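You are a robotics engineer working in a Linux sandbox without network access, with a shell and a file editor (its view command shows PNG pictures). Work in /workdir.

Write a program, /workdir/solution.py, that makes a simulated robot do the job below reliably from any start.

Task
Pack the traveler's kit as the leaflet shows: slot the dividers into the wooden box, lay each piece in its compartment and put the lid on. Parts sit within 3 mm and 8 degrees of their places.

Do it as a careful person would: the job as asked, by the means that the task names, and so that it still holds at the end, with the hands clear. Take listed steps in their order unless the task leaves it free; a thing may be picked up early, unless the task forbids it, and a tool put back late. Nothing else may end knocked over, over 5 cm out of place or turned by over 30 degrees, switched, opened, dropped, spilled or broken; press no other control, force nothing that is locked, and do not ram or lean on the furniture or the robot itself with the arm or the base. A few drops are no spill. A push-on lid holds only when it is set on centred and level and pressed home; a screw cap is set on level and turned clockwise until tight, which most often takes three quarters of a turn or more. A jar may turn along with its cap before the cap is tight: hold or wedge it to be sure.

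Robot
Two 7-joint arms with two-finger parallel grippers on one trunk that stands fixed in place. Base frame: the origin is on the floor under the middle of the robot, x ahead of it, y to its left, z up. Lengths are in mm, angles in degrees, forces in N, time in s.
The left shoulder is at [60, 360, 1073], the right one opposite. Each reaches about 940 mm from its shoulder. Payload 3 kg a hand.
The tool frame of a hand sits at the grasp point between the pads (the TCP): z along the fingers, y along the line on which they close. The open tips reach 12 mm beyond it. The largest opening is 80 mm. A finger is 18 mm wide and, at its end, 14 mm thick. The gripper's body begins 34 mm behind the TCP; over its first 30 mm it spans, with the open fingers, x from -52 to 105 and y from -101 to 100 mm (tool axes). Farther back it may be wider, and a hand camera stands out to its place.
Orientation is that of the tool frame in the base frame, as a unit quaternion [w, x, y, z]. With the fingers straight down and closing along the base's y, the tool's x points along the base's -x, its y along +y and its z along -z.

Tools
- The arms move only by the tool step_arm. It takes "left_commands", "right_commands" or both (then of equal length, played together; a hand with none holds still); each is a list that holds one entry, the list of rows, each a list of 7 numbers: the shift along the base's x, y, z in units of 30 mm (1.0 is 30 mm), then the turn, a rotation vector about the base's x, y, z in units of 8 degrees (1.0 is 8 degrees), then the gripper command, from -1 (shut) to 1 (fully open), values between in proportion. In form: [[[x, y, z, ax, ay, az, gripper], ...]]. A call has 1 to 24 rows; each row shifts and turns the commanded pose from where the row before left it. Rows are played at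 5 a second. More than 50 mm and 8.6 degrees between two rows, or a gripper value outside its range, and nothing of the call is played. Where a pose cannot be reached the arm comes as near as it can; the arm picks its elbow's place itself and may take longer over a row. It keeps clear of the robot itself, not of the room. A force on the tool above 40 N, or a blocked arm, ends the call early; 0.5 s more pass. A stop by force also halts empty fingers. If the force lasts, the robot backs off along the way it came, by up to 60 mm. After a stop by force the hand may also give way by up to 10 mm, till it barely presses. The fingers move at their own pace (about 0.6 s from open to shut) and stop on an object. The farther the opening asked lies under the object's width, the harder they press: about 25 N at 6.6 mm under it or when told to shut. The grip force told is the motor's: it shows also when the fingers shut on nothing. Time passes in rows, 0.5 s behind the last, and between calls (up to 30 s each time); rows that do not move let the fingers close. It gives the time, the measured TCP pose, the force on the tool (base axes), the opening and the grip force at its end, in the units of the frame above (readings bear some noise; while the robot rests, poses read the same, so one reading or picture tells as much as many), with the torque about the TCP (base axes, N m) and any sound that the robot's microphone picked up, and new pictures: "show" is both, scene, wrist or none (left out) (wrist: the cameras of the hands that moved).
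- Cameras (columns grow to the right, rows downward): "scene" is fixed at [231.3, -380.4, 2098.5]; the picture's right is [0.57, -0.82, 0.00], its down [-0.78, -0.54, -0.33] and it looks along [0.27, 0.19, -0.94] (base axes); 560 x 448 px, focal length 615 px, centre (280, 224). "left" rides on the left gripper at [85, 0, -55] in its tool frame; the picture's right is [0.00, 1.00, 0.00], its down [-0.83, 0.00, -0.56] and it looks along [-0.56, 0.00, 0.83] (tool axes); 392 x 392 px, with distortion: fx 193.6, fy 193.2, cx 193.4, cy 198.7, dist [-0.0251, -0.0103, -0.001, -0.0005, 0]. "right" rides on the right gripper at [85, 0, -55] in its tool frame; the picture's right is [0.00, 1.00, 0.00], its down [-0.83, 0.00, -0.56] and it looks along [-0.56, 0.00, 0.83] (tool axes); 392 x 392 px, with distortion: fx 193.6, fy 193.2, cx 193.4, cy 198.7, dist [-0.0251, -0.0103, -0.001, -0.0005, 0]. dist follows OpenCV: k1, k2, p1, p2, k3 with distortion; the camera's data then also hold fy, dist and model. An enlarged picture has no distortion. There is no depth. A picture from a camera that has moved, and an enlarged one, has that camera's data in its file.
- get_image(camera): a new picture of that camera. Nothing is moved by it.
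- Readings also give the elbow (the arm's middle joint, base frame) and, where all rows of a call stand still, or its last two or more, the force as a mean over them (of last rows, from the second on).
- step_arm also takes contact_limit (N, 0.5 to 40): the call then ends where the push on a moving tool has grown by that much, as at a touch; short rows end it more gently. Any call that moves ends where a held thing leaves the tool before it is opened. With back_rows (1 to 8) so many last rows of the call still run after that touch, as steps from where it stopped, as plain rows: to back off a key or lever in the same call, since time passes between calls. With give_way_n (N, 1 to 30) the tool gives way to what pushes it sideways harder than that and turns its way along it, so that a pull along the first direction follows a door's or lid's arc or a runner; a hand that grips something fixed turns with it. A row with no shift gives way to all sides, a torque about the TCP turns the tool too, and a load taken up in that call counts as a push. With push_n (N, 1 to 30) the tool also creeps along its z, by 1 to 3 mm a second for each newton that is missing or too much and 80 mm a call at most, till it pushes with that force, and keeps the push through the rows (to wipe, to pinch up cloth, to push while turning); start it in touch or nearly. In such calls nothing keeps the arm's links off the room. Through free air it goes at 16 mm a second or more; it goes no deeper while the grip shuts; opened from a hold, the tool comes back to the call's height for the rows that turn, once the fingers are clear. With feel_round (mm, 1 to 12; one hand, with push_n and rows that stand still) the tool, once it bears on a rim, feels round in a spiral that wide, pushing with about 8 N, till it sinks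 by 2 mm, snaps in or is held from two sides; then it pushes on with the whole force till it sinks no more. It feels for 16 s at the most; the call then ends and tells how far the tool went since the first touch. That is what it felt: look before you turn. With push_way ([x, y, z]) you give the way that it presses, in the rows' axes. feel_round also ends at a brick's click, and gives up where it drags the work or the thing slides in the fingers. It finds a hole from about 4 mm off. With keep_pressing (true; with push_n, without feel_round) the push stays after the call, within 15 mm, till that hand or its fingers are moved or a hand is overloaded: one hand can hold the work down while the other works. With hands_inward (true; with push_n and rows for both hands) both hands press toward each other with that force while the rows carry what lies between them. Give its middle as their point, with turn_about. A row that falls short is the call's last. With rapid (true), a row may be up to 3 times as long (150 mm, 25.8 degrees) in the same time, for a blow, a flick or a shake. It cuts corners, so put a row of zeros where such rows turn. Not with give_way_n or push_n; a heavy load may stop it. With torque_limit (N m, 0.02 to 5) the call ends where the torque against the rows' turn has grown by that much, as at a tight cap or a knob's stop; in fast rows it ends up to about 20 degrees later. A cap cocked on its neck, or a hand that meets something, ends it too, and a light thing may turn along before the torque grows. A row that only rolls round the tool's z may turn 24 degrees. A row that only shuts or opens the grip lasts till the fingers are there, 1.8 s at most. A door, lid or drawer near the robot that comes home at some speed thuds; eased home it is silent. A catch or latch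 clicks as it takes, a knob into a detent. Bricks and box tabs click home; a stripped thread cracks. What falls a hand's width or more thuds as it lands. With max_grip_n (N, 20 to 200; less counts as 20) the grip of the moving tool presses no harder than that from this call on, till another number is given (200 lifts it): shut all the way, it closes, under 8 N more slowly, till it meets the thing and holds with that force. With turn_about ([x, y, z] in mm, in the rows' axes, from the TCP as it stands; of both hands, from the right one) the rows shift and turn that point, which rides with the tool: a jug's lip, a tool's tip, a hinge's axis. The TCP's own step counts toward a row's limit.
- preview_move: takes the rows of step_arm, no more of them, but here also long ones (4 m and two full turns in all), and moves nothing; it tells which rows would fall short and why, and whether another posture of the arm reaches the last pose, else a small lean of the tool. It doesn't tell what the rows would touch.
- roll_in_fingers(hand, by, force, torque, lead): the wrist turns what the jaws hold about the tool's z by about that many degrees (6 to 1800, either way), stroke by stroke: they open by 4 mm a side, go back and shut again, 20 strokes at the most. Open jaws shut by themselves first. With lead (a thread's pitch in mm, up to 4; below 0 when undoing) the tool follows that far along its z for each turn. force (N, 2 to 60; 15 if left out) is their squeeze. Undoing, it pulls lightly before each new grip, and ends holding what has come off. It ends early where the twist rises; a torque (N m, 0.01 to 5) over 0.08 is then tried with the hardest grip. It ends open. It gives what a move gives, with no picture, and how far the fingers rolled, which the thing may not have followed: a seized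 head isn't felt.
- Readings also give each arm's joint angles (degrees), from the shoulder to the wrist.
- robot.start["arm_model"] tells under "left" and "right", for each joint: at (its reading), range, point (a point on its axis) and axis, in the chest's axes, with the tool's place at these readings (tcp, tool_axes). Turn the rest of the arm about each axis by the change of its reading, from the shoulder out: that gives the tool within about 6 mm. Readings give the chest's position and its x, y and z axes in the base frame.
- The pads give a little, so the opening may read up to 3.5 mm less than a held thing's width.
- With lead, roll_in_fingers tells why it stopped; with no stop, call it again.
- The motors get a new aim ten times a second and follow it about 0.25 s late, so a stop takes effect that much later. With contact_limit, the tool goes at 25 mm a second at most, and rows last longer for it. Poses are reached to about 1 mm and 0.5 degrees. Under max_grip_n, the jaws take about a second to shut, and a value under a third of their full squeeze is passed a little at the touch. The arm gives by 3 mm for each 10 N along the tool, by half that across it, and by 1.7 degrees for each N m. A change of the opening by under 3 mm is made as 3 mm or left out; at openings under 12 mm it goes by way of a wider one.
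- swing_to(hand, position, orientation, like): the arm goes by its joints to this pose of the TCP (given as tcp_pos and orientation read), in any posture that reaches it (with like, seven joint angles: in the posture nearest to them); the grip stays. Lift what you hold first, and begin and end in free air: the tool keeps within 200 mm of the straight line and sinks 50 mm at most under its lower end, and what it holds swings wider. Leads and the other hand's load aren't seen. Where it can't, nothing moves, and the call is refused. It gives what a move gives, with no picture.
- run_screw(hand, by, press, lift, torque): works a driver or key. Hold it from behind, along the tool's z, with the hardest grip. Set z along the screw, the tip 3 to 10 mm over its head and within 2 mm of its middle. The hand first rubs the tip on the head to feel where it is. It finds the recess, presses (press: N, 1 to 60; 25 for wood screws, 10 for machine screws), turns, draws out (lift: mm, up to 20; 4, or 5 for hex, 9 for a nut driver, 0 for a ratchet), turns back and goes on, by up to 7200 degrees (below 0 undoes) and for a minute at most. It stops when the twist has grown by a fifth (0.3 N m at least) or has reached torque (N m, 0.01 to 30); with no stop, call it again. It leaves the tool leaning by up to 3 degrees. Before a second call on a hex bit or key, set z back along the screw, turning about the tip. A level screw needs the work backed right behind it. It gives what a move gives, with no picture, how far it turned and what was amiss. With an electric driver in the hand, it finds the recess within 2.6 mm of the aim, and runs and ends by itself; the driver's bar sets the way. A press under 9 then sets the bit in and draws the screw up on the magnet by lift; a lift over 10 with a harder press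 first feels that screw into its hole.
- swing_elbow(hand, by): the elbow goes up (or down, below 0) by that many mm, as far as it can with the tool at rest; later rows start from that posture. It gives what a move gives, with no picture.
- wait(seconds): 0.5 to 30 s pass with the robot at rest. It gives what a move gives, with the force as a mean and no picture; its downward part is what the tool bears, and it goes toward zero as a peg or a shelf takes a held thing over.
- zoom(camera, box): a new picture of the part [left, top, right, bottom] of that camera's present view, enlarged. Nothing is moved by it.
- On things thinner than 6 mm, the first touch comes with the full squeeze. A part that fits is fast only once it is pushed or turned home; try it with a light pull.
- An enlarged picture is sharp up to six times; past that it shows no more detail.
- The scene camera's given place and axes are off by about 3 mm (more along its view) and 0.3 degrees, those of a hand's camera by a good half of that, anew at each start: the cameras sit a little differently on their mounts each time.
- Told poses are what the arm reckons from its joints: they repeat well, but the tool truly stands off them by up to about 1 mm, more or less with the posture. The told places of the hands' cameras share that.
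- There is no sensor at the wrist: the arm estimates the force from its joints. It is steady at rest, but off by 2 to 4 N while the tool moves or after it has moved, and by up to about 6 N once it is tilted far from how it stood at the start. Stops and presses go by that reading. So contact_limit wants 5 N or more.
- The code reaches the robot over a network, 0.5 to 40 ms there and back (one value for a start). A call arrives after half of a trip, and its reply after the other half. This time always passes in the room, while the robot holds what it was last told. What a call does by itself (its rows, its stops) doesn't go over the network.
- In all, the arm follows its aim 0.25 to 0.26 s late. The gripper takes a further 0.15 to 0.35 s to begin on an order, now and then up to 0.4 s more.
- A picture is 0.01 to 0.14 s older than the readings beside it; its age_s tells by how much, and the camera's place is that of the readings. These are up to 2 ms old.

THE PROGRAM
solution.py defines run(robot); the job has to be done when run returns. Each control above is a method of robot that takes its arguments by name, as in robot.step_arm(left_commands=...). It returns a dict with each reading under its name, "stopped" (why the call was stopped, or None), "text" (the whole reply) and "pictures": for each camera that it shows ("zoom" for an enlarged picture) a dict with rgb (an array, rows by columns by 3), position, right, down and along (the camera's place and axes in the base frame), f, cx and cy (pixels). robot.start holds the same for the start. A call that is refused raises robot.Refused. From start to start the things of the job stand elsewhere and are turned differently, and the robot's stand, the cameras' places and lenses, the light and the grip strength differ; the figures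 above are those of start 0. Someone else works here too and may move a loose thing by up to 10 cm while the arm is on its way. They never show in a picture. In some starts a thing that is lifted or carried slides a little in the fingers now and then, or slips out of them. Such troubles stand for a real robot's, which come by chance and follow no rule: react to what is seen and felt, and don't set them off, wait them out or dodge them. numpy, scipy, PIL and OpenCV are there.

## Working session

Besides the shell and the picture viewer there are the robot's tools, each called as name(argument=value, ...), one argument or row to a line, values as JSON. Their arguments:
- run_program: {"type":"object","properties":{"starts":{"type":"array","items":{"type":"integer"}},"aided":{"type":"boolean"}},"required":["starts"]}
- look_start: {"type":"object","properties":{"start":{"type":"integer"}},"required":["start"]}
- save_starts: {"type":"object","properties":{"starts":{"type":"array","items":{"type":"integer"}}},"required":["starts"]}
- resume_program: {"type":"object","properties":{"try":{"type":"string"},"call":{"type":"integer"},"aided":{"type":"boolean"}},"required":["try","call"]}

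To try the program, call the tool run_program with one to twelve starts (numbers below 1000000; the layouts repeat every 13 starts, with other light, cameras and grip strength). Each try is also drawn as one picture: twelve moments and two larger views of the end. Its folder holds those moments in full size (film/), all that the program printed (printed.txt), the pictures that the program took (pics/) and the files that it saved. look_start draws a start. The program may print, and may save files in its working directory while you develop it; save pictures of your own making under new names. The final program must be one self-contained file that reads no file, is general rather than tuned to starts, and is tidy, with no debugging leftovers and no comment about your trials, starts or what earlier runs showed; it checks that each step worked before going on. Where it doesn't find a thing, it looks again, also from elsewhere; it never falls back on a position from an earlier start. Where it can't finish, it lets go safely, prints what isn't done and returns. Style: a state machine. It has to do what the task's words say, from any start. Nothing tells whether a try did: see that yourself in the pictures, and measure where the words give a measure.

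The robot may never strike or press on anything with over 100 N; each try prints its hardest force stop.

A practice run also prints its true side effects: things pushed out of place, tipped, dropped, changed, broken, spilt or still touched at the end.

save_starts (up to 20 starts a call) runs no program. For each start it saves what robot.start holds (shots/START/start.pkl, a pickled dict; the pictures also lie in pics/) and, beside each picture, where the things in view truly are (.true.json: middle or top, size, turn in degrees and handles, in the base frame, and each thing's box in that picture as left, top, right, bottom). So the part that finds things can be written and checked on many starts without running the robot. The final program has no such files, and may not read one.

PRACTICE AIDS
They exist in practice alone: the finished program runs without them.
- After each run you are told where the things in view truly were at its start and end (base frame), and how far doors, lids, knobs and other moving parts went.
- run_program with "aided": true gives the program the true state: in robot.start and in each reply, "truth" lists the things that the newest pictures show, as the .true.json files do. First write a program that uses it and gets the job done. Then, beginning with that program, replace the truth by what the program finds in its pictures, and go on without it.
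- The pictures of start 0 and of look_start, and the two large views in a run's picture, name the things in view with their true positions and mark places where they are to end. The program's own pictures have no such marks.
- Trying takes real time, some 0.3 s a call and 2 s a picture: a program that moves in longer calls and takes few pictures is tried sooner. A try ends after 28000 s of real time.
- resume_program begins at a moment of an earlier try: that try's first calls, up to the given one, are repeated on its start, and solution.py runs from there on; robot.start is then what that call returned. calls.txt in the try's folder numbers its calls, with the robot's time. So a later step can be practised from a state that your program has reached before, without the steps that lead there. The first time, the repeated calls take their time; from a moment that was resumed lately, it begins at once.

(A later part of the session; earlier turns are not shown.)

```bash
cd /workdir; cat dev/p3.py
```

```text
# --------------------------------------------------------------------------------- planning

SHOULDERS = {"left": np.array([60.0, 360.0, 1073.0]), "right": np.array([60.0, -360.0, 1073.0])}
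UPPER_ARM, FOREARM, ELBOW_CRANK = 326.5, 392.5, 12.1
WRIST_OFFSET, HAND_LENGTH = 88.0, 207.0
WRIST_MIDDLE, WRIST_RANGE = {"left": 45.0, "right": -45.0}, 164.0
FINGERS_DOWN = np.diag([-1.0, 1.0, -1.0])
TIP, PAD = 12.0, 5.0
WALL_GAP = 24.0
EASY_LEAN = 18.0  # close in, a stronger lean straightens the wrist, which then rolls freely

HOLDS = {  # how far the fingertips reach down from a thing's top, and how far over its place it is let go
    "bee tin": (9, 10), "tree tin": (9, 10), "teal tape": (7, 6), "red tape": (8, 1),
    "stamp box": (6, 9), "pink tickets": (6, 9), "manila tags": (6, 12), "key": (7, 5),
    **{name: (11, 0) for name in DIVIDERS},
}


def upright(x, y, z, yaw):
    pose = frame((x, y, z), yaw)
    pose[:3, :3] = pose[:3, :3] @ FINGERS_DOWN
    return pose


def tool_poses(tips, yaws, tilts=0.0):
    """Poses with the pads over the tips and their lowest edge at that height; tilt is about the closing line."""
    yaws, tilts, _ = np.broadcast_arrays(np.atleast_1d(yaws), tilts, np.atleast_2d(tips)[:, 0])
    tools = np.tile(np.eye(4), (len(yaws), 1, 1))
    turns = Rotation.from_euler("ZY", np.column_stack([yaws, -tilts]), degrees=True)
    tools[:, :3, :3] = turns.as_matrix() @ FINGERS_DOWN
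    tools[:, :3, 3] = tips - PAD * tools[:, :3, 2] * [1, 1, 0]
    tools[:, 2, 3] += -TIP * tools[:, 2, 2] + 9 * np.abs(tools[:, 2, 0])
    return tools


def twist_of(tools):
    """How far the tools are turned about the vertical, whatever their lean."""
    return np.degrees(np.arctan2(-tools[..., 1, 0] - tools[..., 0, 1], tools[..., 1, 1] - tools[..., 0, 0]))


def swing_of(tool):
    """The tool's lean as a level rotation vector."""
    return unit(np.cross(tool[:3, 2], UP)) * lean_of(tool)


def eased(tool, lean):
    """The pose set more upright, so that it leans by no more than that."""
    tool = tool.copy()
    tool[:3, :3] = rotation_matrix(-unit(swing_of(tool)) * max(lean_of(tool) - lean, 0)) @ tool[:3, :3]
    return tool


def winding(hand, tools):
    """About how far the last joint is turned from the middle of its range."""
    return wrap(bearing(hand, tools[..., :3, 3]) - twist_of(tools) - WRIST_MIDDLE[hand])


def wrist_of(hand, tools):
    """The wrist, with the elbow up: its centre, its turn from the middle of its range, its roll and its bend."""
    axis = tools[..., :3, 2]
    flange = tools[..., :3, 3] - HAND_LENGTH * axis - SHOULDERS[hand]
    forearm = unit(flange * [1, 1, 0])
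    for share in (1, 0.6, 0.6, 0.6, 0):
        out = unit(forearm - (forearm * axis).sum(-1, keepdims=True) * axis)
        centre = flange - WRIST_OFFSET * out
        far = np.linalg.norm(centre, axis=-1, keepdims=True)
        droop = np.arccos(np.clip((far ** 2 + FOREARM ** 2 - UPPER_ARM ** 2) / (2 * far * FOREARM), -1, 1))
        slope = np.arcsin(centre[..., 2:] / far) - droop - np.radians(ELBOW_CRANK)
        ahead = unit(centre * [1, 1, 0])
        forearm = forearm + share * (ahead * np.cos(slope) + UP * np.sin(slope) - forearm)
    turn = np.degrees(np.arctan2((out * tools[..., :3, 1]).sum(-1), -(out * tools[..., :3, 0]).sum(-1)))
    roll = np.degrees(np.arccos(np.clip((np.cross(axis, out) * np.cross(ahead, UP)).sum(-1), -1, 1)))
    bend = np.degrees(np.arctan2((forearm * out).sum(-1), (forearm * axis).sum(-1)))
    return centre + SHOULDERS[hand], wrap(turn - WRIST_MIDDLE[hand]), roll, bend


def strain(hand, tools, spare=0.0):
    """How hard the poses are for the arm: 0 where they are easy, infinite where they are out of its range."""
    centre, turn, roll, bend = wrist_of(hand, tools)
    slack = UPPER_ARM + FOREARM - np.linalg.norm(centre - SHOULDERS[hand], axis=-1)
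    play = np.where(np.abs(winding(hand, tools)) < 170, WRIST_RANGE - np.abs(turn), 0)
    cost = np.maximum(1 - slack / 15, 0) + np.maximum(1 - play / 60, 0) + np.maximum(1 - bend / 15, 0) + roll / 100
    return np.where((slack > 1 + spare) & (play > 10 + spare + roll / 3) & (roll < 50), cost, np.inf)


def hand_points(opening):
    """Points on the surface of the hand, in the tool frame."""
    def shell(x, y, z):
        points = grid(span(*x, 6), span(*y, 6), span(*z, 6))
        return points[np.isin(points[:, 0], x) | np.isin(points[:, 1], y) | (points[:, 2] == z[1])]

    finger = grid(span(-9, 9, 4.5), span(0, 1, 0.34), span(-34, TIP, 4))
    finger[:, 1] = opening / 2 + finger[:, 1] * (14.3 + 0.6 * np.maximum(-3.7 - finger[:, 2], 0))
    link = [at_height(disc(96), z) for z in (-110, -150, -210)]
    return np.vstack([finger, finger * [1, -1, 1], shell((-22, 22), (-101, 101), (-76, -34)),
                      shell((-52, -22), (-16, 16), (-80, -44)), shell((22, 108), (-22, 22), (-80, -45)),
                      grid([-30, 30], [-98, 98], [-90, -110]), grid([-25, 25], [-95], [-110, -150]), *link])


def clear(relief, hand, tools, opening):
    """Which poses keep the hand and the wrist above the relief."""
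    def above(points):
        return (points[..., 2] > relief[cells_of(points)]).all(-1)

    points = hand_points(opening) @ tools[:, :3, :3].transpose(0, 2, 1) + tools[:, None, :3, 3]
    centre, _, _, bend = wrist_of(hand, tools)
    radii = np.where(bend[:, None] < 11, (62, 170, 62), 62)  # a straight wrist may roll far out to the side
    return above(points) & above(centre[:, None] + radii[:, None] * unit(grid([-1, 0, 1], [-1, 0, 1], [-1, 0])))


@dataclass
class Move:
    """One way to move a thing: where the tool takes it and where it leaves it."""
    hand: str
    take: np.ndarray
    leave: np.ndarray
    opening: float
    cost: float


class World:
    """Where the things were last seen, and what the arms can do with them from there."""

    def __init__(self, poses, borders):
        self.poses, self.borders = poses, borders
        points = cell_points(TABLE)
        past = {side: apply(inverse(pose), points)[:, 0].reshape(SHAPE) for side, pose in borders.items()}
        self.inset = -np.max(list(past.values()), axis=0)
        self.room = np.float32(TABLE + 1 + np.clip(1.5 * (past["far"] + 4), 0, 300) + 999 * (past["right"] > WALL_GAP))

    def having(self, **poses):
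        """A copy in which some things stand elsewhere, or with None are gone."""
        other = copy.copy(self)
        other.poses = {name: pose for name, pose in {**self.poses, **poses}.items() if pose is not None}
        return other

    def without(self, *names):
        return self.having(**dict.fromkeys(names))

    def place(self, name):
        return self.poses["box"] @ PLACES[name]

    def relief(self, margin):
        """For each cell, the height that the hand has to keep above."""
        solids = []
        for name, pose in self.poses.items():
            for x, y, length, width, bottom, top in KINDS[name].blocks:
                grown = length + 2 * margin, width + 2 * margin
                outline = disc(grown[0]) if KINDS[name].round else oblong(*grown, x, y)
                corners = apply(pose, np.vstack([at_height(outline, bottom), at_height(outline, top)]))
                solids.append((corners[:, 2].max() + 2, cv2.convexHull(np.float32(corners[:, :2]))[:, 0]))
        relief = np.zeros(SHAPE, np.float32)
        for top, outline in sorted(solids, key=lambda solid: solid[0]):
            paint(relief, outline, top)
        return np.maximum(relief, self.room)

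    def effort(self, hand, tools, opening, spare=0.0):
        """The strain of the poses, raised where the hand passes close to something and infinite where it hits."""
        cost = strain(hand, tools, spare)
        for margin, penalty in ((2.5 + spare / 2, np.inf), (7, 0.7)):
            open_ones = np.flatnonzero(np.isfinite(cost))
            if len(open_ones):
                cost[open_ones[~clear(self.relief(margin), hand, tools[open_ones], opening)]] += penalty
        return cost

    def packing(self, name, spare=0.0):
        """The best way to take a thing straight to its place in the box, or None."""
        holds, opening = packing_holds(name)
        takes = (np.array([self.poses[name] @ frame(yaw=yaw) for yaw in own_turns(name)])[:, None] @ holds).reshape(-1, 4, 4)
        leaves = np.tile(self.place(name) @ holds, (len(takes) // len(holds), 1, 1))
        under = [LIES_ON[name]] if name in LIES_ON and inside(self.poses["box"], self.poses[name]) else []
        ground = self.poses[name][2, 3] + max(KINDS[name].size[2] - 6.5, 0) if under else TABLE
        takes[:, 2, 3] += np.maximum(ground + 1.2 - lowest_tip(takes), 0)
        moves = []
        for hand in hands_for(name):
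            cost = self.without(*self.poses).effort(hand, leaves, opening, spare) + np.abs(takes[:, 2, 0]) * 5
            open_ones = np.isfinite(cost)
            cost[open_ones] += self.without(name, *under).effort(hand, takes[open_ones], opening, spare)
            best = cost.argmin()
            moves += [Move(hand, takes[best], leaves[best], opening, cost[best])] * bool(np.isfinite(cost[best]))
        return min(moves, key=lambda move: move.cost, default=None)

    def fetching(self, name, spare=0.0):
        """The ways to take a piece off the table, however awkward, as (cost, tool, opening, twist), best first.

        twist is how far the closing jaws will turn the piece.
        """
        kind, pose, ways = KINDS[name], self.poses[name], []
        length, width, height = kind.size
        if kind.round:
            sides = [(np.arange(0, 360, 10), 0, length + 10, (-5, 0, 5))]
        elif name == "key":
            sides = [(np.array([0, 180]), 0, 22, (-8, 0, 8))]
        else:
            sides = [(turn + np.array([0, 180]), twist,
                      across / np.cos(np.radians(twist)) + 18 * np.tan(np.radians(abs(twist))) + 10,
                      span(-along / 2 + 11, along / 2 - 11, 12) if twist == 0 else (-5, 0, 5))
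                     for turn, along, across in ((0, length, width), (90, width, length))
                     for twist in (0, -12, 12, -24, 24, -36, 36)]
        others = self.without(name)
        for turns, twist, opening, offsets in sides:
            if opening > 80:
                continue
            turn, tilt, offset, depth = grid(turns + twist, np.arange(-45, 46, 3), offsets, (0, 4)).T
            tip = max(pose[2, 3] + height - 13, TABLE + 2.5) if name != "key" else max(pose[2, 3] - 2, TABLE + 1.2)
            tips = at_height(pose[:2, 3] + offset[:, None] * heading(yaw_of(pose) + turn)[:, :2], tip)
            tips[:, 2] += depth * (name != "key")
            tools = tool_poses(tips, yaw_of(pose) + turn, tilt)
            cost = np.abs(tilt) / 12 + np.abs(offset) / (6 if kind.round else 20) + depth / 8 + abs(twist) / 12
            cost += strain("right", tools, spare)
            chosen = np.argsort(cost)[:500]
            chosen = chosen[np.isfinite(cost[chosen])]
            cost = cost[chosen] + others.effort("right", tools[chosen], opening, spare)
            ways += [(c, tool, opening, twist) for c, tool in zip(cost, tools[chosen]) if np.isfinite(c)]
        return sorted(ways, key=lambda way: way[0])

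    def staging(self, name, later=None):
        """A way to move a piece to a free spot from which it can be packed, or None.

        later is the box's pose to come, whose way there has to stay free.
        """
        ways = self.fetching(name)
        if not ways:
            return None
        cost, take, opening, twist = ways[0]
        squared = self.poses[name] @ frame(yaw=twist)
        leave = eased(take, max(EASY_LEAN, lean_of(take) - 24))  # the piece then comes down edge first
        lowest = min(corners_of(name, leave @ inverse(take) @ squared)[:, 2].min(), lowest_tip(leave) - 1.5)
        grasp = inverse(frame((*squared[:2, 3], lowest), yaw_of(squared))) @ leave
        others = self.without(name)
        then = others if later is None else others.having(box=later)
        free = np.uint8((others.relief(0) < TABLE + 2) & (self.inset > 0))
        for pose in [] if later is None else between(self.poses["box"], later):
            paint(free, footprint("box", pose), 0)
        room = cv2.distanceTransform(free, cv2.DIST_L2, 5)[::5, ::5].ravel() * CELL - KINDS[name].size[0] / 2
        spots = cell_points(TABLE).reshape(*SHAPE, 3)[::5, ::5].reshape(-1, 3)
        far = np.linalg.norm(spots[:, :2] - SHOULDERS["right"][:2], axis=1)
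        merit = np.minimum(room, 45) - 0.05 * np.linalg.norm(spots - self.poses[name][:3, 3], axis=1)
        merit[(room < 14) | (far > 785) | (far < 570 + 7 * lean_of(leave)) | (spots[:, 1] > 0)] = -np.inf
        for _ in range(90):
            spot = spots[merit.argmax()]
            if not np.isfinite(merit.max()):
                break
            merit[np.linalg.norm(spots - spot, axis=1) < 20] = -np.inf
            turns = np.array([0, -15, 15, -30, 30] + ([] if lean_of(take) > 10 else [-60, 60, -90, 90, -135, 135]))
            turns = turns + bearing("right", spot) - bearing("right", take[:3, 3])
            poses = np.array([frame(spot, yaw_of(squared) + turn) for turn in turns])
            leaves = poses @ grasp
            costs = others.effort("right", leaves, opening, 3) + np.arange(len(turns)) * 0.05
            for i in np.argsort(costs)[:4]:
                if np.isfinite(costs[i]) and then.having(**{name: poses[i]}).packing(name, 5):
                    return Move("right", take, leaves[i], opening, cost + costs[i])
        return None

    def dragging(self, name, goals):
        """The best way to draw a piece by its top, with the fingertips, to one of the goals, or None."""
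        pose, others = self.poses[name], self.without(name)
        opening = 20 if name == LIES_ON["key"] else 14
        yaws, tilts = grid(np.arange(0, 360, 15), np.arange(0, 41, 5)).T
        takes = tool_poses((0, 0, 0), yaw_of(pose) + yaws)
        outwards = tilts[:, None] * heading(bearing("right", pose[:3, 3]) - 90)
        takes[:, :3, :3] = rotation_matrix(outwards) @ takes[:, :3, :3]
        corners = grid([-9, 9], [-21, 21], [TIP]) @ takes[:, :3, :3].transpose(0, 2, 1)
        lowest = corners[..., 2:] < corners[..., 2:].min(1, keepdims=True) + 1
        takes[:, :3, 3] = apply(pose, (0, 0, KINDS[name].size[2])) - (corners * lowest).sum(1) / lowest.sum(1)
        cost = tilts / 12 + others.effort("right", takes, opening)
        takes, cost = takes[np.isfinite(cost)], cost[np.isfinite(cost)]
        for goal in goals if len(takes) else ():
            halfway, leaves = (at @ inverse(pose) @ takes for at in between(pose, goal, 3)[1:])
            total = cost + sum(others.effort("right", tools, opening) for tools in (halfway, leaves)) / 2
            total[np.abs(winding("right", takes) - winding("right", leaves)) > 190] = np.inf
            best = total.argmin()
            if np.isfinite(total[best]):
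                return Move("right", takes[best], leaves[best], opening, total[best])
        return None

    def pulling(self, name):
        """A way to draw a piece that the jaws can't get round out into the open, or None."""
        pose = self.poses[name]
        taken = (self.without(name).relief(3) > TABLE + 2) | (self.inset < 0)
        room = cv2.distanceTransform(np.uint8(~taken), cv2.DIST_L2, 5) * CELL
        goals = []
        for length, way in grid((45, 70, 100, 140), np.arange(0, 360, 10)):
            goal = shifted(pose, length * heading(way))
            ahead = [footprint(name, at) for at in between(pose, goal, 8)[1:]]
            far = reach_to(goal)
            if not taken[cells_of(np.array(ahead))].any() and far < max(reach_to(pose) - 15, 780):
                space = min(room[cells_of(goal[:2, 3])], 80) + min(goal[1, 3] - self.borders["right"][1, 3], 120)
                goals.append((length / 3 + max(far - 780, 0) - space, goal))
        return self.dragging(name, [goal for _, goal in sorted(goals, key=lambda entry: entry[0])[:6]])

    def blocker(self, name):
        """A loose piece that has to go before this thing can be moved, or None."""
        box, place = self.poses["box"], self.poses[name][:3, 3]
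        loose = [other for other in PIECES if other != name and other in self.poses and not inside(box, self.poses[other])]
        loose.sort(key=lambda other: np.linalg.norm(self.poses[other][:3, 3] - place) + 200 * (other == "key"))
        for count in range(1, len(loose) + 1):
            then = self.without(*loose[:count])
            if then.packing(name) or name in PIECES and (then.staging(name) or then.pulling(name)):
                return next((other for other in loose[count - 1::-1] if self.fetching(other)), None)
        return None

    def sliding(self, goal):
        """The best way to pull the box by a wall to the goal, or None."""
        box = self.poses["box"]
        spots = [(x, 70.5 * side, 0) for x in (-80, -40, 0, 40, 80) for side in (-1, 1)]
        spots += [(115.5 * side, y, 90) for y in (-35, 0, 35) for side in (-1, 1)]
        spots = np.vstack([spots, spots + np.array([0, 0, 180])])
        holds = tool_poses(at_height(spots[:, :2], RIM - 11), spots[:, 2])
        takes, leaves = box @ holds, goal @ holds
        pull = unit(leaves[:, :2, 3] - takes[:, :2, 3])
        arm = takes[:, :2, 3] - box[:2, 3]
        cost = np.abs(arm[:, 0] * pull[:, 1] - arm[:, 1] * pull[:, 0]) / 60 + np.linalg.norm(arm, axis=1) / 100
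        cost += self.without("box").effort("right", takes, 24) + self.without("box").effort("right", leaves, 24)
        cost[np.abs(winding("right", takes) - winding("right", leaves)) > 120] = np.inf
        best = cost.argmin()
        return Move("right", takes[best], leaves[best], 24, cost[best]) if np.isfinite(cost[best]) else None

    def serves(self, names, spare=0.0):
        """Whether, with the box where it is, each of these things can be got to its place."""
        return all(self.packing(name, spare) for name in names if name not in PIECES) and not self.hindered(names, spare)

    def hindered(self, names, spare=0.0):
        """The pieces among these that can't be taken or can't be laid in, whatever other pieces are cleared away."""
        def able(name):
            laying = strain("right", self.place(name) @ packing_holds(name)[0], spare).min()
            alone = self.without(*(other for other in PIECES if other != name))
            return np.isfinite(laying) and (alone.packing(name) or alone.fetching(name) or alone.pulling(name))
        return [name for name in names if name in PIECES and not able(name)]

    def box_goal(self, names):
        """Where to pull the box so that it serves these things, with the pieces to clear away first, or None."""
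        box = self.poses["box"]
        steps = grid(np.arange(-152, 81, 8), np.arange(-140, 141, 10), np.arange(-45, 46, 5))
        goals = np.tile(box, (len(steps), 1, 1))
        goals[:, :3, :3] = Rotation.from_euler("z", steps[:, 2], degrees=True).as_matrix() @ box[:3, :3]
        goals[:, :2, 3] += steps[:, :2]
        way = np.linalg.norm(steps[:, :2], axis=1)
        cost = way / 100 + np.abs(steps[:, 2]) / 50 + 0.5 * (way > 47) + 0.5 * (np.abs(steps[:, 2]) > 27)
        for name in names:
            holds = packing_holds(name)[0]
            starts = np.array([self.poses[name] @ frame(yaw=yaw) @ holds for yaw in own_turns(name)])
            open_ones = np.flatnonzero(np.isfinite(cost))
            least = np.full(len(open_ones), np.inf)
            for hand in hands_for(name):
                for hold in holds[np.isfinite(strain(hand, starts)).any(0) | (name in PIECES)]:
                    leaves = goals[open_ones] @ (PLACES[name] @ hold)
                    least = np.minimum(least, strain(hand, leaves, 5) + 5 * abs(hold[2, 0]))
            cost[open_ones] += least * (0.5 if name == "lid" else 0.15)
        steps, goals, cost = (array[np.isfinite(cost)] for array in (steps, goals, cost))
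        corners = goals[:, None, :3, :3] @ at_height(KINDS["box"].outline(), 0)[..., None]
        cost[self.inset[cells_of(corners[..., 0] + goals[:, None, :3, 3])].min(1) < 12] = np.inf
        in_way = {name: swept(box, steps, name, pose) for name, pose in self.poses.items()
                  if name != "box" and not inside(box, pose)}
        for name, hit in in_way.items():
            cost[hit] += 1.5 if name in PIECES and name != "key" and self.fetching(name) else np.inf
        for _ in range(60):
            if not len(cost) or not np.isfinite(cost.min()):
                break
            best = cost.argmin()
            cleared = [name for name, hit in in_way.items() if hit[best]]
            then = self.having(box=goals[best], **dict.fromkeys(cleared))
            rest = [name for name in names if name not in cleared]
            if all(then.packing(name, 3) for name in rest if name not in PIECES):
                stuck = then.hindered(rest, 3)
                if "key" not in stuck and all(self.fetching(name) for name in stuck) and self.without(*cleared).sliding(goals[best]):
                    return goals[best], cleared + stuck
            cost[(np.abs(steps - steps[best]) < (9, 11, 6)).all(1)] = np.inf
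        return None


def bearing(hand, points):
    way = points - SHOULDERS[hand]
    return np.degrees(np.arctan2(way[..., 1], way[..., 0]))


def reach_to(pose):
    return float(np.linalg.norm(pose[:2, 3] - SHOULDERS["right"][:2]))


def lowest_tip(tools):
    return tools[..., 2, 3] + TIP * tools[..., 2, 2] - 9 * np.abs(tools[..., 2, 0])


def inside(box, pose):
    return bool((np.abs(apply(inverse(box), pose[:3, 3])[:2]) < (118, 73)).all())


def between(start, end, count=6):
    turn = wrap(yaw_of(end) - yaw_of(start))
    return [frame(start[:3, 3] + share * (end[:3, 3] - start[:3, 3]), yaw_of(start) + share * turn)
            for share in np.linspace(0, 1, count)]


def swept(box, steps, name, pose):
    """For each step (x, y, turn) of the box, whether it comes too close to that thing on its way."""
    points = apply(pose, rim(KINDS[name].outline(), 0, 8)[:, :3])[:, :2] - box[:2, 3]
    points = np.vstack([points, footprint(name, pose)[:4] - box[:2, 3]])

    def gap(moved):
        way = heading(yaw_of(box) + moved[:, 2])
        x, y = (points - moved[:, None, :2]).transpose(2, 0, 1)
        along, across = x * way[:, :1] + y * way[:, 1:2], y * way[:, :1] - x * way[:, 1:2]
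        return np.maximum(np.abs(along) - 118.5, np.abs(across) - 73.5).min(1)

    least = min(8.0, gap(np.zeros((1, 3)))[0] - 1.5)
    return np.any([gap(steps * share) < least for share in (0.15, 0.3, 0.5, 0.75, 1)], axis=0)


def hands_for(name):
    return ("left", "right") if name == "lid" else ("right",)


def own_turns(name):
    """The turns that leave a thing looking the same."""
    if "tape" in name:
        return np.arange(0, 360, 15)
    return (0, 180) if "short" in name or name == "lid" else (0,)


def packing_holds(name):
    """The tool poses, in a thing's own frame, with which it can be set into the box, and the opening for them."""
    length, width, height = KINDS[name].size
    if name == "lid":
        yaws, tilts = grid(np.arange(0, 360, 10), (0, -8, -16, -22, -28, -34)).T
        return tool_poses((0, 0, KNOB_TOP - 16), yaws, tilts), KNOB + 16
    tip = height - HOLDS[name][0]
    if name in DIVIDERS:
        yaws, tilts = grid((0, 180), (0, -6, 6, -12, -18)).T
        return tool_poses(heading(yaws) * (86 - length / 2) + (0, 0, tip), yaws, tilts), 16
    if KINDS[name].round:
        return tool_poses((0, 0, tip), (45, 135, 225, 315)), length + 10
    return tool_poses((1 if name == "key" else 0, 0, tip), (0, 180)), 14 if name == "key" else width + 10
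```

```bash
cd /workdir; cat dev/p0.py dev/p2.py
```

```text
"""Packs the traveler's kit: dividers into the box, each piece into its compartment, lid on.

Lengths are in mm and angles in degrees. A pose is a 4 x 4 matrix in the base frame; a thing's
own frame lies in the middle of its underside, with x along its length.
"""
import copy
import itertools
from collections import Counter
from dataclasses import dataclass

import cv2
import numpy as np
from scipy.spatial.transform import Rotation

TABLE = 740.0
UP = np.array([0.0, 0.0, 1.0])


# --------------------------------------------------------------------------------- geometry

def frame(position=(0, 0, 0), yaw=0.0, pitch=0.0, roll=0.0):
    pose = np.eye(4)
    pose[:3, :3] = Rotation.from_euler("ZYX", [yaw, pitch, roll], degrees=True).as_matrix()
    pose[:3, 3] = position
    return pose


def shifted(pose, by):
    """The pose moved along the base's axes."""
    pose = pose.copy()
    pose[:3, 3] += by
    return pose


def apply(pose, points):
    return np.asarray(points, float) @ pose[:3, :3].T + pose[:3, 3]


def inverse(pose):
    return np.linalg.inv(pose)


def yaw_of(pose):
    return float(np.degrees(np.arctan2(pose[1, 0], pose[0, 0])))


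def lean_of(pose):
    return float(np.degrees(np.arccos(np.clip(abs(pose[2, 2]), 0, 1))))


def wrap(angle, period=360.0):
    return (angle + period / 2) % period - period / 2


def heading(angle):
    angle = np.radians(angle)
    return np.stack([np.cos(angle), np.sin(angle), 0 * angle], -1)


def rotation_vector(matrix):
    return Rotation.from_matrix(matrix).as_rotvec(degrees=True)


def rotation_matrix(vector):
    return Rotation.from_rotvec(vector, degrees=True).as_matrix()


def unit(vectors):
    return vectors / np.maximum(np.linalg.norm(vectors, axis=-1, keepdims=True), 1e-9)


def grid(*axes):
    return np.stack(np.meshgrid(*axes, indexing="ij"), -1).reshape(-1, len(axes)).astype(float)


def span(low, high, step):
    return np.linspace(low, high, int(np.ceil(abs(high - low) / step)) + 1)


def oblong(length, width, x=0.0, y=0.0):
    return np.array([[-1, -1], [1, -1], [1, 1], [-1, 1]]) * [length / 2, width / 2] + [x, y]


def disc(diameter, x=0.0, y=0.0):
    return heading(np.arange(0, 360, 7.5))[:, :2] * diameter / 2 + [x, y]


def at_height(outline, z):
    return np.column_stack([outline, np.full(len(outline), float(z))])


# ----------------------------------------------------------------------------------- seeing

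CAMERA_PLACE = np.array([85.0, 0.0, -55.0])
GREY = np.array([-0.02, -0.11])
GAMMA = 1.5
HUES = {  # hue, its tolerance, least and greatest saturation, in log colour ratios
    "red": (-5, 13, 0.7, 9), "pink": (15, 17, 0.27, 0.72), "wood": (-50, 26, 0.17, 9),
    "yellow": (-67, 11, 0.3, 9), "green": (-145, 18, 0.22, 9), "teal": (180, 17, 0.3, 9),
    "blue": (130, 24, 0.2, 9),
}


def soft_step(value, width):
    return np.clip(0.5 + value / (2 * width), 0, 1)


def finger_blocks(opening):
    """The fingers as blocks (x, y, length, width, bottom, top) in the tool frame."""
    layers = ((-0.3, 15.5, -5, 13), (1, 25, -18, -5), (7, 35, -36, -18))
    return [(0, side * (opening + inner + outer) / 2, 21, outer - inner, low, high)
            for side in (-1, 1) for inner, outer, low, high in layers]


def blocked(eye, points, pose, blocks):
    """Which of the points the blocks at this pose hide from the eye."""
    back = inverse(pose)
    eye, rays = apply(back, eye), apply(back, points) - apply(back, eye)
    rays = np.where(np.abs(rays) < 1e-6, 1e-6, rays)
    hidden = np.zeros(len(points), bool)
    for x, y, length, width, bottom, top in blocks:
        first = (np.array([x - length / 2, y - width / 2, bottom]) - eye) / rays
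        second = (np.array([x + length / 2, y + width / 2, top]) - eye) / rays
        enter, leave = np.minimum(first, second).max(1), np.maximum(first, second).min(1)
        hidden |= (enter + 0.003 < leave) & (enter < 0.993) & (leave > 0)
    return hidden


class View:
    """An enlarged picture of a hand camera, with the state of that hand."""

    def __init__(self, picture, tool, opening, mount):
        self.tool, self.opening, self.mount = tool, opening, mount
        self.screens = [(tool, finger_blocks(opening))]
        self.told = np.eye(4)
        self.told[:3] = np.array([picture[k] for k in ("right", "down", "along", "position")]).T
        self.focal, self.centre = picture["f"], np.array([picture["cx"], picture["cy"]]) - 0.5
        light = np.log(cv2.GaussianBlur(picture["rgb"].astype(np.float32), (0, 0), 0.7) + 12)
        self.tones = np.dstack([light.mean(2), light[..., 0] - light[..., 1], light[..., 2] - light[..., 1]])
        self.size = np.array(self.tones.shape[1::-1])
        plain = self.tones[np.linalg.norm(self.tones[..., 1:] - GREY, axis=-1) < 0.16]
        self.grey = np.median(plain, axis=0) if len(plain) > 5000 else np.float32([4.8, *GREY])

    def camera(self, mount=None):
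        """The camera's pose, corrected by how it truly sits on its mount."""
        seat = self.tool @ frame(CAMERA_PLACE)
        return seat @ (self.mount if mount is None else mount) @ inverse(seat) @ self.told

    def project(self, points, mount=None):
        local = apply(inverse(self.camera(mount)), points)
        return self.focal * local[:, :2] / np.maximum(local[:, 2:], 1e-3) + self.centre

    def shows(self, points, screens=()):
        """Which points lie in the picture, clear of the fingers and of the (pose, blocks) screens."""
        pixels = self.project(points)
        seen = ((pixels > 3) & (pixels < self.size - 4)).all(1)
        for pose, blocks in [*self.screens, *screens]:
            seen[seen] = ~blocked(self.camera()[:3, 3], points[seen], pose, blocks)
        return seen

    def sample(self, pixels, image=None):
        image = self.tones if image is None else image
        count = pixels.size // 2
        rows = np.resize(np.clip(pixels, -9, 9999).astype(np.float32), (count // 1000 + 1, 1000, 2))
        values = cv2.remap(image, rows, None, cv2.INTER_LINEAR, borderMode=cv2.BORDER_REPLICATE)
        return values.reshape(-1, *image.shape[2:])[:count].reshape(pixels.shape[:-1] + image.shape[2:])

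    def colour(self, name):
        """For each pixel, how much it is of that colour, from 0 to 1."""
        chroma = self.tones[..., 1:] - self.grey[1:]
        saturation = np.linalg.norm(chroma, axis=-1)
        if name in HUES:
            hue, tolerance, least, most = HUES[name]
            off = np.abs(wrap(np.degrees(np.arctan2(chroma[..., 1], chroma[..., 0])) - hue))
            return soft_step(tolerance - off, 5) * soft_step(np.minimum(saturation - least, most - saturation), 0.06)
        return soft_step(0.2 - saturation, 0.05) * soft_step(self.tones[..., 0] - self.grey[0] - 0.25, 0.1)


def edge_profiles(view, pixels, normals, reach, brass):
    """How sharply the picture changes along each normal, and its brightness, at every half pixel within reach.

    Brass glints, so there only a change to a deeper yellow counts.
    """
    steps = np.arange(-reach - 1, reach + 1.1, 0.5)
    across = pixels[:, None] + steps[:, None] * normals[:, None]
    along = normals[:, None, ::-1] * [1, -1]
    tones = sum(view.sample(across + side * along) for side in (-1.5, 0, 1.5)) / 3
    change = (tones[:, 4:] - tones[:, :-4]) * np.float32([1.0, 1.3, 1.3])
    change = np.maximum(-1.5 * change[..., 2], 0) if brass else np.linalg.norm(change, axis=-1)
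    return np.stack([np.maximum(change - 0.8 * cv2.blur(change, (21, 1)), 0), tones[:, 2:-2, 0], change], -1)


def facing(edges, eye):
    sight = unit(eye - edges[:, :3])
    return np.maximum((edges[:, 6:9] * sight).sum(1), (edges[:, 9:] * sight).sum(1)) > 0.06


def edge_evidence(views, edges, place, values, screens, radius, brass):
    """Edge profiles at the model's visible edge points, and how each value shifts these points."""
    profiles, slopes = [], []
    for view in views:
        pose, mount = place(view, values)
        points = apply(pose, edges[:, :3])
        keep = facing(edges, apply(inverse(pose), view.camera()[:3, 3])) & view.shows(points, screens(pose))
        if not keep.any():
            continue
        pixels = view.project(points[keep], mount)
        tangents = view.project(apply(pose, edges[keep, :3] + 0.1 * edges[keep, 3:6]), mount) - pixels
        normals = unit(tangents)[:, ::-1] * [1, -1]
        columns = []
        for nudge in np.eye(len(values)) * 0.01:
            pose, mount = place(view, values + nudge)
            columns.append(((view.project(apply(pose, edges[keep, :3]), mount) - pixels) * normals).sum(1) / 0.01)
        slopes.append(np.column_stack(columns))
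        profiles.append(edge_profiles(view, pixels, normals, radius, brass))
    if not slopes:
        return np.zeros(0), np.zeros(0)
    return np.vstack(profiles), np.vstack(slopes)


def best_shift(profiles, slopes, ranges):
    """The change of the values, within their ranges, that lays most model points on edges."""
    random = np.random.default_rng(0)
    strength = profiles / (profiles + 0.06)
    count, middle = len(profiles), profiles.shape[1] // 2
    scale = np.minimum(np.sqrt((slopes ** 2).mean(0)) * ranges, middle / 2)
    trials = random.uniform(-1, 1, (2500, len(ranges)))
    trials[0] = 0
    for blur in np.geomspace(max(scale.max() / 10, 1.0), 0.6, 5):
        smooth = cv2.GaussianBlur(strength, (0, 1), 2 * blur)
        index = np.rint(2 * (trials * ranges) @ slopes.T).astype(int) + middle
        scores = smooth[np.arange(count), np.clip(index, 0, 2 * middle)].mean(1)
        best = trials[np.argsort(-scores)[:60]]
        spread = random.normal(size=(1200, len(ranges))) * np.minimum(blur / np.maximum(scale, 1e-6), 0.4)
        trials = np.clip(np.vstack([best, np.tile(best, (20, 1)) + spread]), -1, 1)
    return best[0] * ranges


def align(views, edges, place, ranges, screens=lambda pose: (), brass=False):
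    """Finds the values for which place(view, values) -> (pose, mount) lays the edges on the pictures.

    Returns them with the share of the visible edge points that the pictures bear out.
    """
    ranges = np.asarray(ranges, float)
    values = np.zeros(len(ranges))
    for radius, share in ((60, 1.0), (24, 0.25)):
        profiles, slopes = edge_evidence(views, edges, place, values, screens, radius, brass)
        if len(slopes) < 10:
            return values, 0.0
        values += best_shift(profiles[..., 0], slopes, share * ranges)
    for radius in (3, 2, 2):
        profiles, slopes = edge_evidence(views, edges, place, values, screens, radius, brass)
        if len(slopes) < 10:
            return values, 0.0
        sharpness, light, change = profiles.transpose(2, 0, 1)
        strength = sharpness.max(1) / (sharpness.max(1) + 0.06)
        change = change * np.exp(GAMMA * (light - light[:, :1]))  # in log tones an edge shifts to its dark side
        peaks = np.maximum(change - 0.7 * change.max(1, keepdims=True), 0) + 1e-9
        offsets = peaks @ np.linspace(-radius, radius, peaks.shape[1]) / peaks.sum(1)
        change = np.zeros(len(values))
        for _ in range(4):
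            weights = strength ** 2 / (1 + ((offsets - slopes @ change) / 0.6) ** 2)
            stiffness = 4 / ranges ** 2
            change = np.linalg.solve(slopes.T @ (slopes * weights[:, None]) + np.diag(stiffness),
                                     slopes.T @ (weights * offsets) - stiffness * values)
        values += change
    scale = views[0].focal / np.linalg.norm((views[0].camera() - place(views[0], values)[0])[:3, 3])
    borne = (np.abs(offsets - slopes @ change) < np.clip(0.55 * scale, 1, 1.5)) & (strength > 0.33)
    stakes = slopes[:, :2] ** 2
    return values, float(min(borne.mean(), 2 * (borne @ stakes / stakes.sum(0)).min()))


CELL = 2.0
CORNER = np.array([480.0, -720.0])
SHAPE = (280, 560)


def cell_points(z):
    return at_height(grid(np.arange(SHAPE[0]), np.arange(SHAPE[1])) * CELL + CORNER, z)


def cells_of(points):
    """The index of the cells in which the points lie."""
    cells = np.rint((points[..., :2] - CORNER) / CELL).astype(int).clip(0, np.array(SHAPE) - 1)
    return cells[..., 0], cells[..., 1]


def paint(raster, outline, value, corner=CORNER, cell=CELL):
    corners = np.rint((outline[:, :2] - corner)[:, ::-1] / cell * 16).astype(np.int32)
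    return cv2.fillPoly(raster, [corners], float(value), shift=4)


def footprint(name, pose, margin=0.0):
    return apply(pose, at_height(KINDS[name].outline(margin), 0))[:, :2]


def corners_of(name, pose):
    outline = KINDS[name].outline()
    return apply(pose, np.vstack([at_height(outline, 0), at_height(outline, KINDS[name].size[2])]))


def colour_map(views, colour, z):
    """How much of that colour the pictures show in each cell of the level plane at z."""
    points = cell_points(z)
    total, count = np.zeros((2, len(points)), np.float32)
    for view in views:
        seen = view.shows(points)
        total[seen] += view.sample(view.project(points[seen]), view.colour(colour))
        count += seen
    return (total / np.maximum(count, 1)).reshape(SHAPE)


def search(views, kind, allowed, base=TABLE):
    """The level pose, with its middle in an allowed cell, at which the patches match best, and the match."""
    maps = {colour: colour_map(views, colour, base + kind.face) for colour in {p[1] for p in kind.patches}}
    half = int(max(np.linalg.norm(p[0], axis=1).max() for p in kind.patches) / CELL) + 2
    best = (-np.inf, None)
    for yaw in np.arange(0, kind.turn, 3 if kind.size[0] > 100 else 7.5) if kind.turn else [0.0]:
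        match = 0
        for colour, plane in maps.items():
            weights = np.zeros((2 * half + 1,) * 2, np.float32)
            for outline, _, weight in [p for p in kind.patches if p[1] == colour]:
                paint(weights, apply(frame(yaw=yaw), at_height(outline, 0)), weight, -half * CELL)
            for weight in set(np.unique(weights)) - {0}:
                weights[weights == weight] /= (weights == weight).sum()
            match = match + cv2.filter2D(plane, -1, weights, borderType=cv2.BORDER_CONSTANT)
        match = np.where(allowed, match, -9)
        cell = np.unravel_index(match.argmax(), SHAPE)
        if match[cell] > best[0]:
            best = float(match[cell]), frame((*(CORNER + CELL * np.array(cell)), base), yaw)
    return best[1], best[0]


def border(plane, starts, towards, sideways):
    """The line through one of the starts past which the plane's value rises most, as a pose and the rise.

    The pose's x points across the line, in about the direction towards.
    """
    best = (-np.inf, None)
    for yaw in towards + np.arange(-12, 12.1, 1.0):
        offsets = apply(frame(yaw=yaw), grid([-10, -6, -2, 2, 6, 10], sideways, [0]))[:, :2]
        values = plane[cells_of(starts[:, None] + offsets)].reshape(len(starts), 2, -1).mean(2)
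        rise = values[:, 1] - values[:, 0]
        if rise.max() > best[0]:
            best = float(rise.max()), frame((*starts[rise.argmax()], TABLE), yaw)
    return best[1], best[0]


def box_model(fittings):
    """The edges and blocks of the box with these dividers in it."""
    edges, blocks = [KINDS["box"].edges], list(WALLS)
    for name in fittings:
        place, length = PLACES[name], KINDS[name].size[0]
        top = rim(oblong(length, 3), 22, 4).reshape(-1, 4, 3) @ place[:3, :3].T
        edges.append(top.reshape(-1, 12) + np.pad(place[:3, 3], (0, 9)))
        blocks.append(block(*np.abs(place[:2, :2] @ (length, 3)), FLOOR + 22, *place[:2, 3]))
    return np.vstack(edges), blocks


def fit(views, name, pose, shift=4.0, turn=4.0, rise=0.0, lean=0.0, screens=(), fittings=()):
    """The pose near the given one that fits the pictures best, and how well it does.

    shift and lean may be pairs: along and across the thing, and lengthwise and sideways.
    """
    edges, own = box_model(fittings) if name == "box" else (KINDS[name].edges, [])
    ranges = np.array([*np.broadcast_to(shift, 2), rise, turn, *np.broadcast_to(lean, 2)], float)
    middle = frame((0, 0, KINDS[name].face))

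    def place(_, values):
        change = np.zeros(6)
        change[ranges > 0] = values
        return pose @ middle @ frame(change[:3], *change[3:]) @ inverse(middle), None

    values, quality = align(views, edges, place, ranges[ranges > 0], lambda at: [(at, own), *screens], name == "key")
    return place(None, values)[0], quality


def fit_held(views, name, tool, held):
    """Like fit for a thing in the jaws, where it can only slide and pivot between the pads. Poses are the tool's."""
    ranges = [6, 6, 6, 1.2, 4 if name == "lid" else 0.5]

    def place(_, values):
        return tool @ frame((values[0], values[3], values[1]), 0, values[2]) @ held @ frame(yaw=values[4]), None

    values, quality = align(views, KINDS[name].edges, place, ranges, brass=name == "key")
    return inverse(tool) @ place(None, values)[0], quality


def end_sign(views, name, pose):
    """Above 0 if the pictures show the thing lying this way round, below 0 if the other way."""
    def evidence(at):
        if name == "stamp box":  # the stamp at +x is the bluer one
            lines = [grid(span(5, 16, 1), span(-9, 9, 1), [16])]
            measure = lambda tones: tones[:, 2].mean() + 0.5 * tones[:, 1].mean()
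        else:
            lines = KINDS[name].marks
            measure = lambda tones: np.abs(tones[4:] - 2 * tones[2:-2] + tones[:-4]).mean()
        screens = [(at, WALLS)] if name == "box" else []
        values = [measure(view.sample(view.project(apply(at, line)))) for view in views for line in lines
                  if view.shows(apply(at, line), screens).all()]
        return np.mean(values) if values else np.nan
    return float(np.nan_to_num(evidence(pose) - evidence(pose @ frame(yaw=180))))


def seal_turn(view, pose):
    """By how much a tin's seal is turned from this pose, told by the lobes of its wax."""
    rays = heading(np.arange(360))[:, None] * np.arange(18.8, 14, -0.1)[:, None] + (0, 0, 13.7)
    tones = view.sample(view.project(apply(pose, rays.reshape(-1, 3)))).reshape(360, -1, 3)
    saturation = np.linalg.norm(tones[..., 1:] - view.grey[1:], axis=-1)
    wax = np.maximum.accumulate(saturation > np.percentile(saturation, [15, 85]).mean(), axis=1)
    likeness = np.fft.rfft(wax.sum(1)) * np.fft.rfft(SEAL).conj()
    likeness[:3] = 0  # size, centring and slant say nothing about the turn
    return float(np.fft.irfft(likeness).argmax())


def identify(views, name, pose, shift, screens=()):
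    """Like fit, but also finds which way round the thing lies."""
    if "tin" in name:
        for _ in range(2):
            pose, _ = fit(views, name, pose, shift, 0, screens=screens)
            pose = pose @ frame(yaw=seal_turn(views[0], pose))
        return fit(views, name, pose, 2, 0, screens=screens)
    if name == "key":
        tries = [fit(views, name, pose @ frame(yaw=yaw), shift, 8, screens=screens) for yaw in (0, 180)]
        return fit(views, name, max(tries, key=lambda found: found[1])[0], 3, 2, screens=screens)
    pose, quality = fit(views, name, pose, shift, 6 if KINDS[name].turn else 0, screens=screens)
    if (KINDS[name].marks or name == "stamp box") and end_sign(views, name, pose) < 0:
        pose = pose @ frame(yaw=180)
    return pose, quality


def calibrate(views, name, pose):
    """From pictures of one thing with the hand turned differently: its pose and how the camera truly sits."""
    def place(_, values):
        return pose @ frame((*values[:2], 0), values[2]), frame(values[3:6], *values[6:])

    own = WALLS if name == "box" else []
    values, quality = align(views, KINDS[name].edges, place, [5, 5, 2, 7, 7, 7, 0.5, 0.5, 0.5], lambda at: [(at, own)])
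    return *place(None, values), quality
```

```bash
cd /workdir; cat dev/dbg.py; cat dev/t/lg.sh; cat dev/t/refit.py; cat dev/t/show.py
```

```text
# ======== development logging ========
import pickle, traceback, time as _time
_LOG = {'pics': [], 'fits': []}
_NOW = {'truth': None, 't': 0}
_f = open('log.txt', 'w')
def _p(*a):
    print('%6.1f' % _NOW['t'], *a, file=_f, flush=True)
_TN = {'box':'keepsake box','lid':'keepsake box lid','divider rest':'divider rest','key rest':'key rest','long divider':'long divider','first short divider':'short divider','second short divider':'short divider','bee tin':'bee seal tin','tree tin':'tree seal tin','teal tape':'teal washi tape','stamp box':'postage stamp box','pink tickets':'pink ticket bundle','manila tags':'manila tag bundle','red tape':'red washi tape','key':'little brass key'}
_OUT = []
def print(*a, file=None, flush=False):
    import builtins
    if file is None:
        _p('>>', *a); _OUT.append(('%.0f ' % _NOW['t'] if 'Setb' in str(a[0]) else '') + ' '.join(map(str, a))[:110])
    else: builtins.print(*a, file=file, flush=flush)
class _Spy:
    def __init__(s, r): s.r = r; s.start = r.start; s.Refused = r.Refused; s.n = 0
    def __getattr__(s, k):
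        def call(**kw):
            try: rep = getattr(s.r, k)(**kw); s.n += 1
            except s.Refused as e: _p('REFUSED', k, e); raise
            _NOW['t'] = rep.get('t', _NOW['t'])
            if rep.get('truth'): _NOW['truth'] = rep['truth']
            if k not in ('zoom', 'preview_move'):
                h = kw.get('hand') or ('left' if 'left_commands' in kw else 'right')
                rows = kw.get(h + '_commands', [[]])[0]
                w, x, y, z = rep[h + '_orientation']; R = Rotation.from_quat([x, y, z, w]).as_matrix()
                _p(f"#{s.n} {k[:5]} {h[0]} n{len(rows)}", rep[h + '_tcp_pos'], 'yaw %.1f lean %.1f' % (np.degrees(np.arctan2(-R[0, 1], R[1, 1])), lean_of(R)), 'w', rep[h + '_width'], 'F', rep[h + '_ft_force'], 'q', np.round([*rep[h + '_joint angles'], rep[h + '_elbow'][1]]).astype(int).tolist(), {a: b for a, b in kw.items() if 'commands' not in a and a not in ('hand', 'position', 'orientation', 'like')} or '', rep['stopped'] or ('SHORT ' + rep['text'].split('as the arm can')[1][:90] if 'out of reach' in rep['text'] else ''), [l for l in rep['text'].split('\n') if 'sound' in l or 'heard' in l] or '')
            return rep
        return call
_vi = View.__init__
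def _vinit(s, picture, tool, opening, mount):
    _vi(s, picture, tool, opening, mount); s.id = len(_LOG['pics'])
    d = {k: v for k, v in picture.items() if k != 'rgb'}
    d.update(png=cv2.imencode('.png', picture['rgb'])[1], tcp=tool[:3, 3].copy(), R=tool[:3, :3].copy(), w=opening, truth=_NOW['truth'], t=_NOW['t'])
    _LOG['pics'].append(d)
View.__init__ = _vinit
_fit = fit
_QUIET = [0]
def _tr(name, pose, views):
    c = apply(pose, (0, 0, KINDS[name].size[2] / 2))
    L = [t for t in (_LOG['pics'][views[-1].id]['truth'] or []) if t['name'] == _TN.get(name) and 'size' in t]
    if not L: return ''
    t = min(L, key=lambda t: np.linalg.norm(c - t['centre']))
    return 'err %s %.1f tilt %s' % (np.round(c - t['centre'], 1), wrap(yaw_of(pose) - t['yaw']), t['tilt'])
def _rec(kind, views, name, pose, out, q, a, k):
    _LOG['fits'].append(dict(kind=kind, name=name, views=[v.id for v in views], mount=views[0].mount.copy(), init=pose, out=out, q=q, a=a, k=k))
    d = inverse(pose) @ out
    _p(f"  {kind}{len(_LOG['fits'])-1} {name} v{[v.id for v in views]} q{q:.2f}", np.round(out[:3, 3], 1), '%.1f/%.1f' % (yaw_of(out), lean_of(out)), 'moved', np.round(d[:3, 3], 1), '%.1f' % yaw_of(d), _tr(name, out, views))
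def fit(views, name, pose, *a, **k):
    out, q = _fit(views, name, pose, *a, **k)
    if not _QUIET[0]: _rec('fit', views, name, pose, out, q, a, k)
    return out, q
_fh = fit_held
def fit_held(views, name, tool, held, *a, **k):
    out, q = _fh(views, name, tool, held, *a, **k)
    _rec('held', views, name, tool @ held, tool @ out, q, a, k)
    _LOG['fits'][-1].update(tool=tool, held=held)
    d = out @ inverse(held); _p('     slip xyz', np.round(d[:3, 3], 1), 'pitch %.1f' % rotation_vector(d[:3, :3])[1])
    return out, q
_identify = identify
def identify(views, name, pose, *a, **k):
    _QUIET[0] += 1
    try: out, q = _identify(views, name, pose, *a, **k)
    finally: _QUIET[0] -= 1
    _rec('ident', views, name, pose, out, q, a, k)
    return out, q
_fd = Packer.find_dividers
def _find(s, *a, **k):
    _QUIET[0] += 1
    try: r = _fd(s, *a, **k)
    finally: _QUIET[0] -= 1
    _p('  dividers', {n[:5]: np.round([*p[:2, 3], yaw_of(p)]).tolist() for n, p in r.items()}); return r
Packer.find_dividers = _find
_es = end_sign
def end_sign(views, name, pose):
    v = _es(views, name, pose); _p('  sign', name, round(v, 3)); return v
_cal = calibrate
def calibrate(views, name, pose):
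    r = _cal(views, name, pose); _p('  cal', np.round(r[1][:3, 3], 2), np.round(rotation_vector(r[1][:3, :3]), 2), round(r[2], 2), _tr(name, r[0], views)); return r
def _wrap_state(n):
    f = getattr(Packer, n)
    def g(s):
        _p('STATE', n, s.name or '')
        try: return f(s)
        except Setback as e: _p('SETBACK', e); raise
    g.__name__ = n; setattr(Packer, n, g)
_src = [n for n in Packer.__dict__ if callable(Packer.__dict__[n]) and Packer.__dict__[n].__code__.co_argcount == 1 and not (Packer.__dict__[n].__code__.co_flags & 12) and n not in ('park','glance','packed','follow_piece','follow_divider','place_of_held','hover','set_down','line_up','box_stands') and not n.startswith('_')]
for _n in _src: _wrap_state(_n)
MOST_SETBACKS = 6
_mp = Packer.measure_packed
def _mp2(s, name, place):
    off = _mp(s, name, place)
    if off is None: print(name[:6], 'unseen')
    else:
        _p('  off', name, off[:3, 3].round(1), '%.1f lean %.1f' % (yaw_of(off), lean_of(off)))
        if name in PIECES and (np.hypot(*off[:2, 3]) > 1.95 or abs(yaw_of(off)) > 5.2): print('%.0f' % _NOW['t'], name[:4], off[:2, 3].round(1), round(yaw_of(off)))
    return off
Packer.measure_packed = _mp2
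_run = run
def run(robot):
    import builtins
    t0 = _time.process_time()
    try: (globals().get('experiment') or _run)(_Spy(robot))
    except Exception:
        _p(traceback.format_exc()); _OUT.append(traceback.format_exc()[-300:])
    finally:
        pickle.dump(_LOG, open('log.pkl', 'wb'))
        builtins.print('\n'.join(_OUT)[-1200:]); builtins.print('pics', len(_LOG['pics']), 'cpu %.0f' % (_time.process_time() - t0))
#!/bin/bash
# lg.sh RUN t0 t1 [q] : log lines within the times
f=$(ls -d /workdir/runs/$1* | head -1)/log.txt
awk -v a=$2 -v b=$3 '$1+0>=a && $1+0<=b' $f | sed -e 's/step_ //; s/ \+/ /g; s/\[ /[/g; s/{.contact_limit.: \([0-9]*\)}/cl\1/; s/stopped in row/STOP/' | if [ "$4" = q ]; then sed 's/ F \[[^]]*\]//'; elif [ "$4" = v ]; then grep -v '#'; else sed 's/ q \[[^]]*\]//'; fi | cut -c1-${W:-150}
exec(open('/workdir/dev/t/show.py').read().split("\nif __name__")[0])
TN['first short divider']=TN['second short divider']='short divider'
def terr(L,f,pose):
    name=f['name']; c=apply(pose,(0,0,KINDS[name].size[2]/2))
    T=[t for t in (L['pics'][f['views'][-1]]['truth'] or []) if t['name']==TN.get(name) and 'size' in t]
    if not T: return None
    t=min(T,key=lambda t:np.linalg.norm(c-t['centre'])); return np.r_[c-t['centre'],wrap(yaw_of(pose)-t['yaw'],180)]
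def refit(L,i):
    f=L['fits'][i]; vs=[mkview(L['pics'][v],f['mount']) for v in f['views']]
    return (fit if f['kind']=='fit' else identify)(vs,f['name'],f['init'],*f['a'],**f['k'])
if __name__=='__main__':
    L=loadrun(sys.argv[1]); print({p['rgb'].shape for p in L['pics']})
    for i,f in enumerate(L['fits']):
        if len(sys.argv)>2 and str(i) not in sys.argv[2:]: continue
        o,q=refit(L,i); a,b=terr(L,f,f['out']),terr(L,f,o)
        print(i,f['name'][:12],'q %.2f->%.2f'%(f['q'],q),'' if a is None else (a.round(1).tolist(),b.round(1).tolist()))
# usage: show.py RUN fitids(f12) / picids(p3) ... [-s size] [-c cols]
exec(open('/workdir/dev/t/lib.py').read())
def loadrun(r):
    d=glob.glob(f'/workdir/runs/{r}*')[0]
    L=pickle.load(open(d+'/log.pkl','rb'))
    for p in L['pics']: p['rgb']=cv2.imdecode(p['png'],1)
    return L
if __name__=='__main__':
    a=sys.argv[2:]; size=448; cols=3
    if '-s' in a: i=a.index('-s'); size=int(a[i+1]); del a[i:i+2]
    if '-c' in a: i=a.index('-c'); cols=int(a[i+1]); del a[i:i+2]
    L=loadrun(sys.argv[1]); ims=[];lab=[]
    for x in a:
        if x[0]=='p': ims.append(L['pics'][int(x[1:])]['rgb']); lab.append(x)
        else:
            im={}
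            for y in x[1:].split('+'):
                f=L['fits'][int(y)]
                for vi in f['views']:
                    v=mkview(L['pics'][vi],f['mount'])
                    im[vi]=draw(v,f['out'],KINDS[f['name']].edges,[(f['out'],WALLS)] if f['name']=='box' else [],im=im.get(vi))
            for vi in im: ims.append(im[vi]); lab.append(f'{x} p{vi}')
    ims=[(255*(i/255.)**0.7) for i in ims]
    mont(ims,cols,'a.png',lab,size)
```

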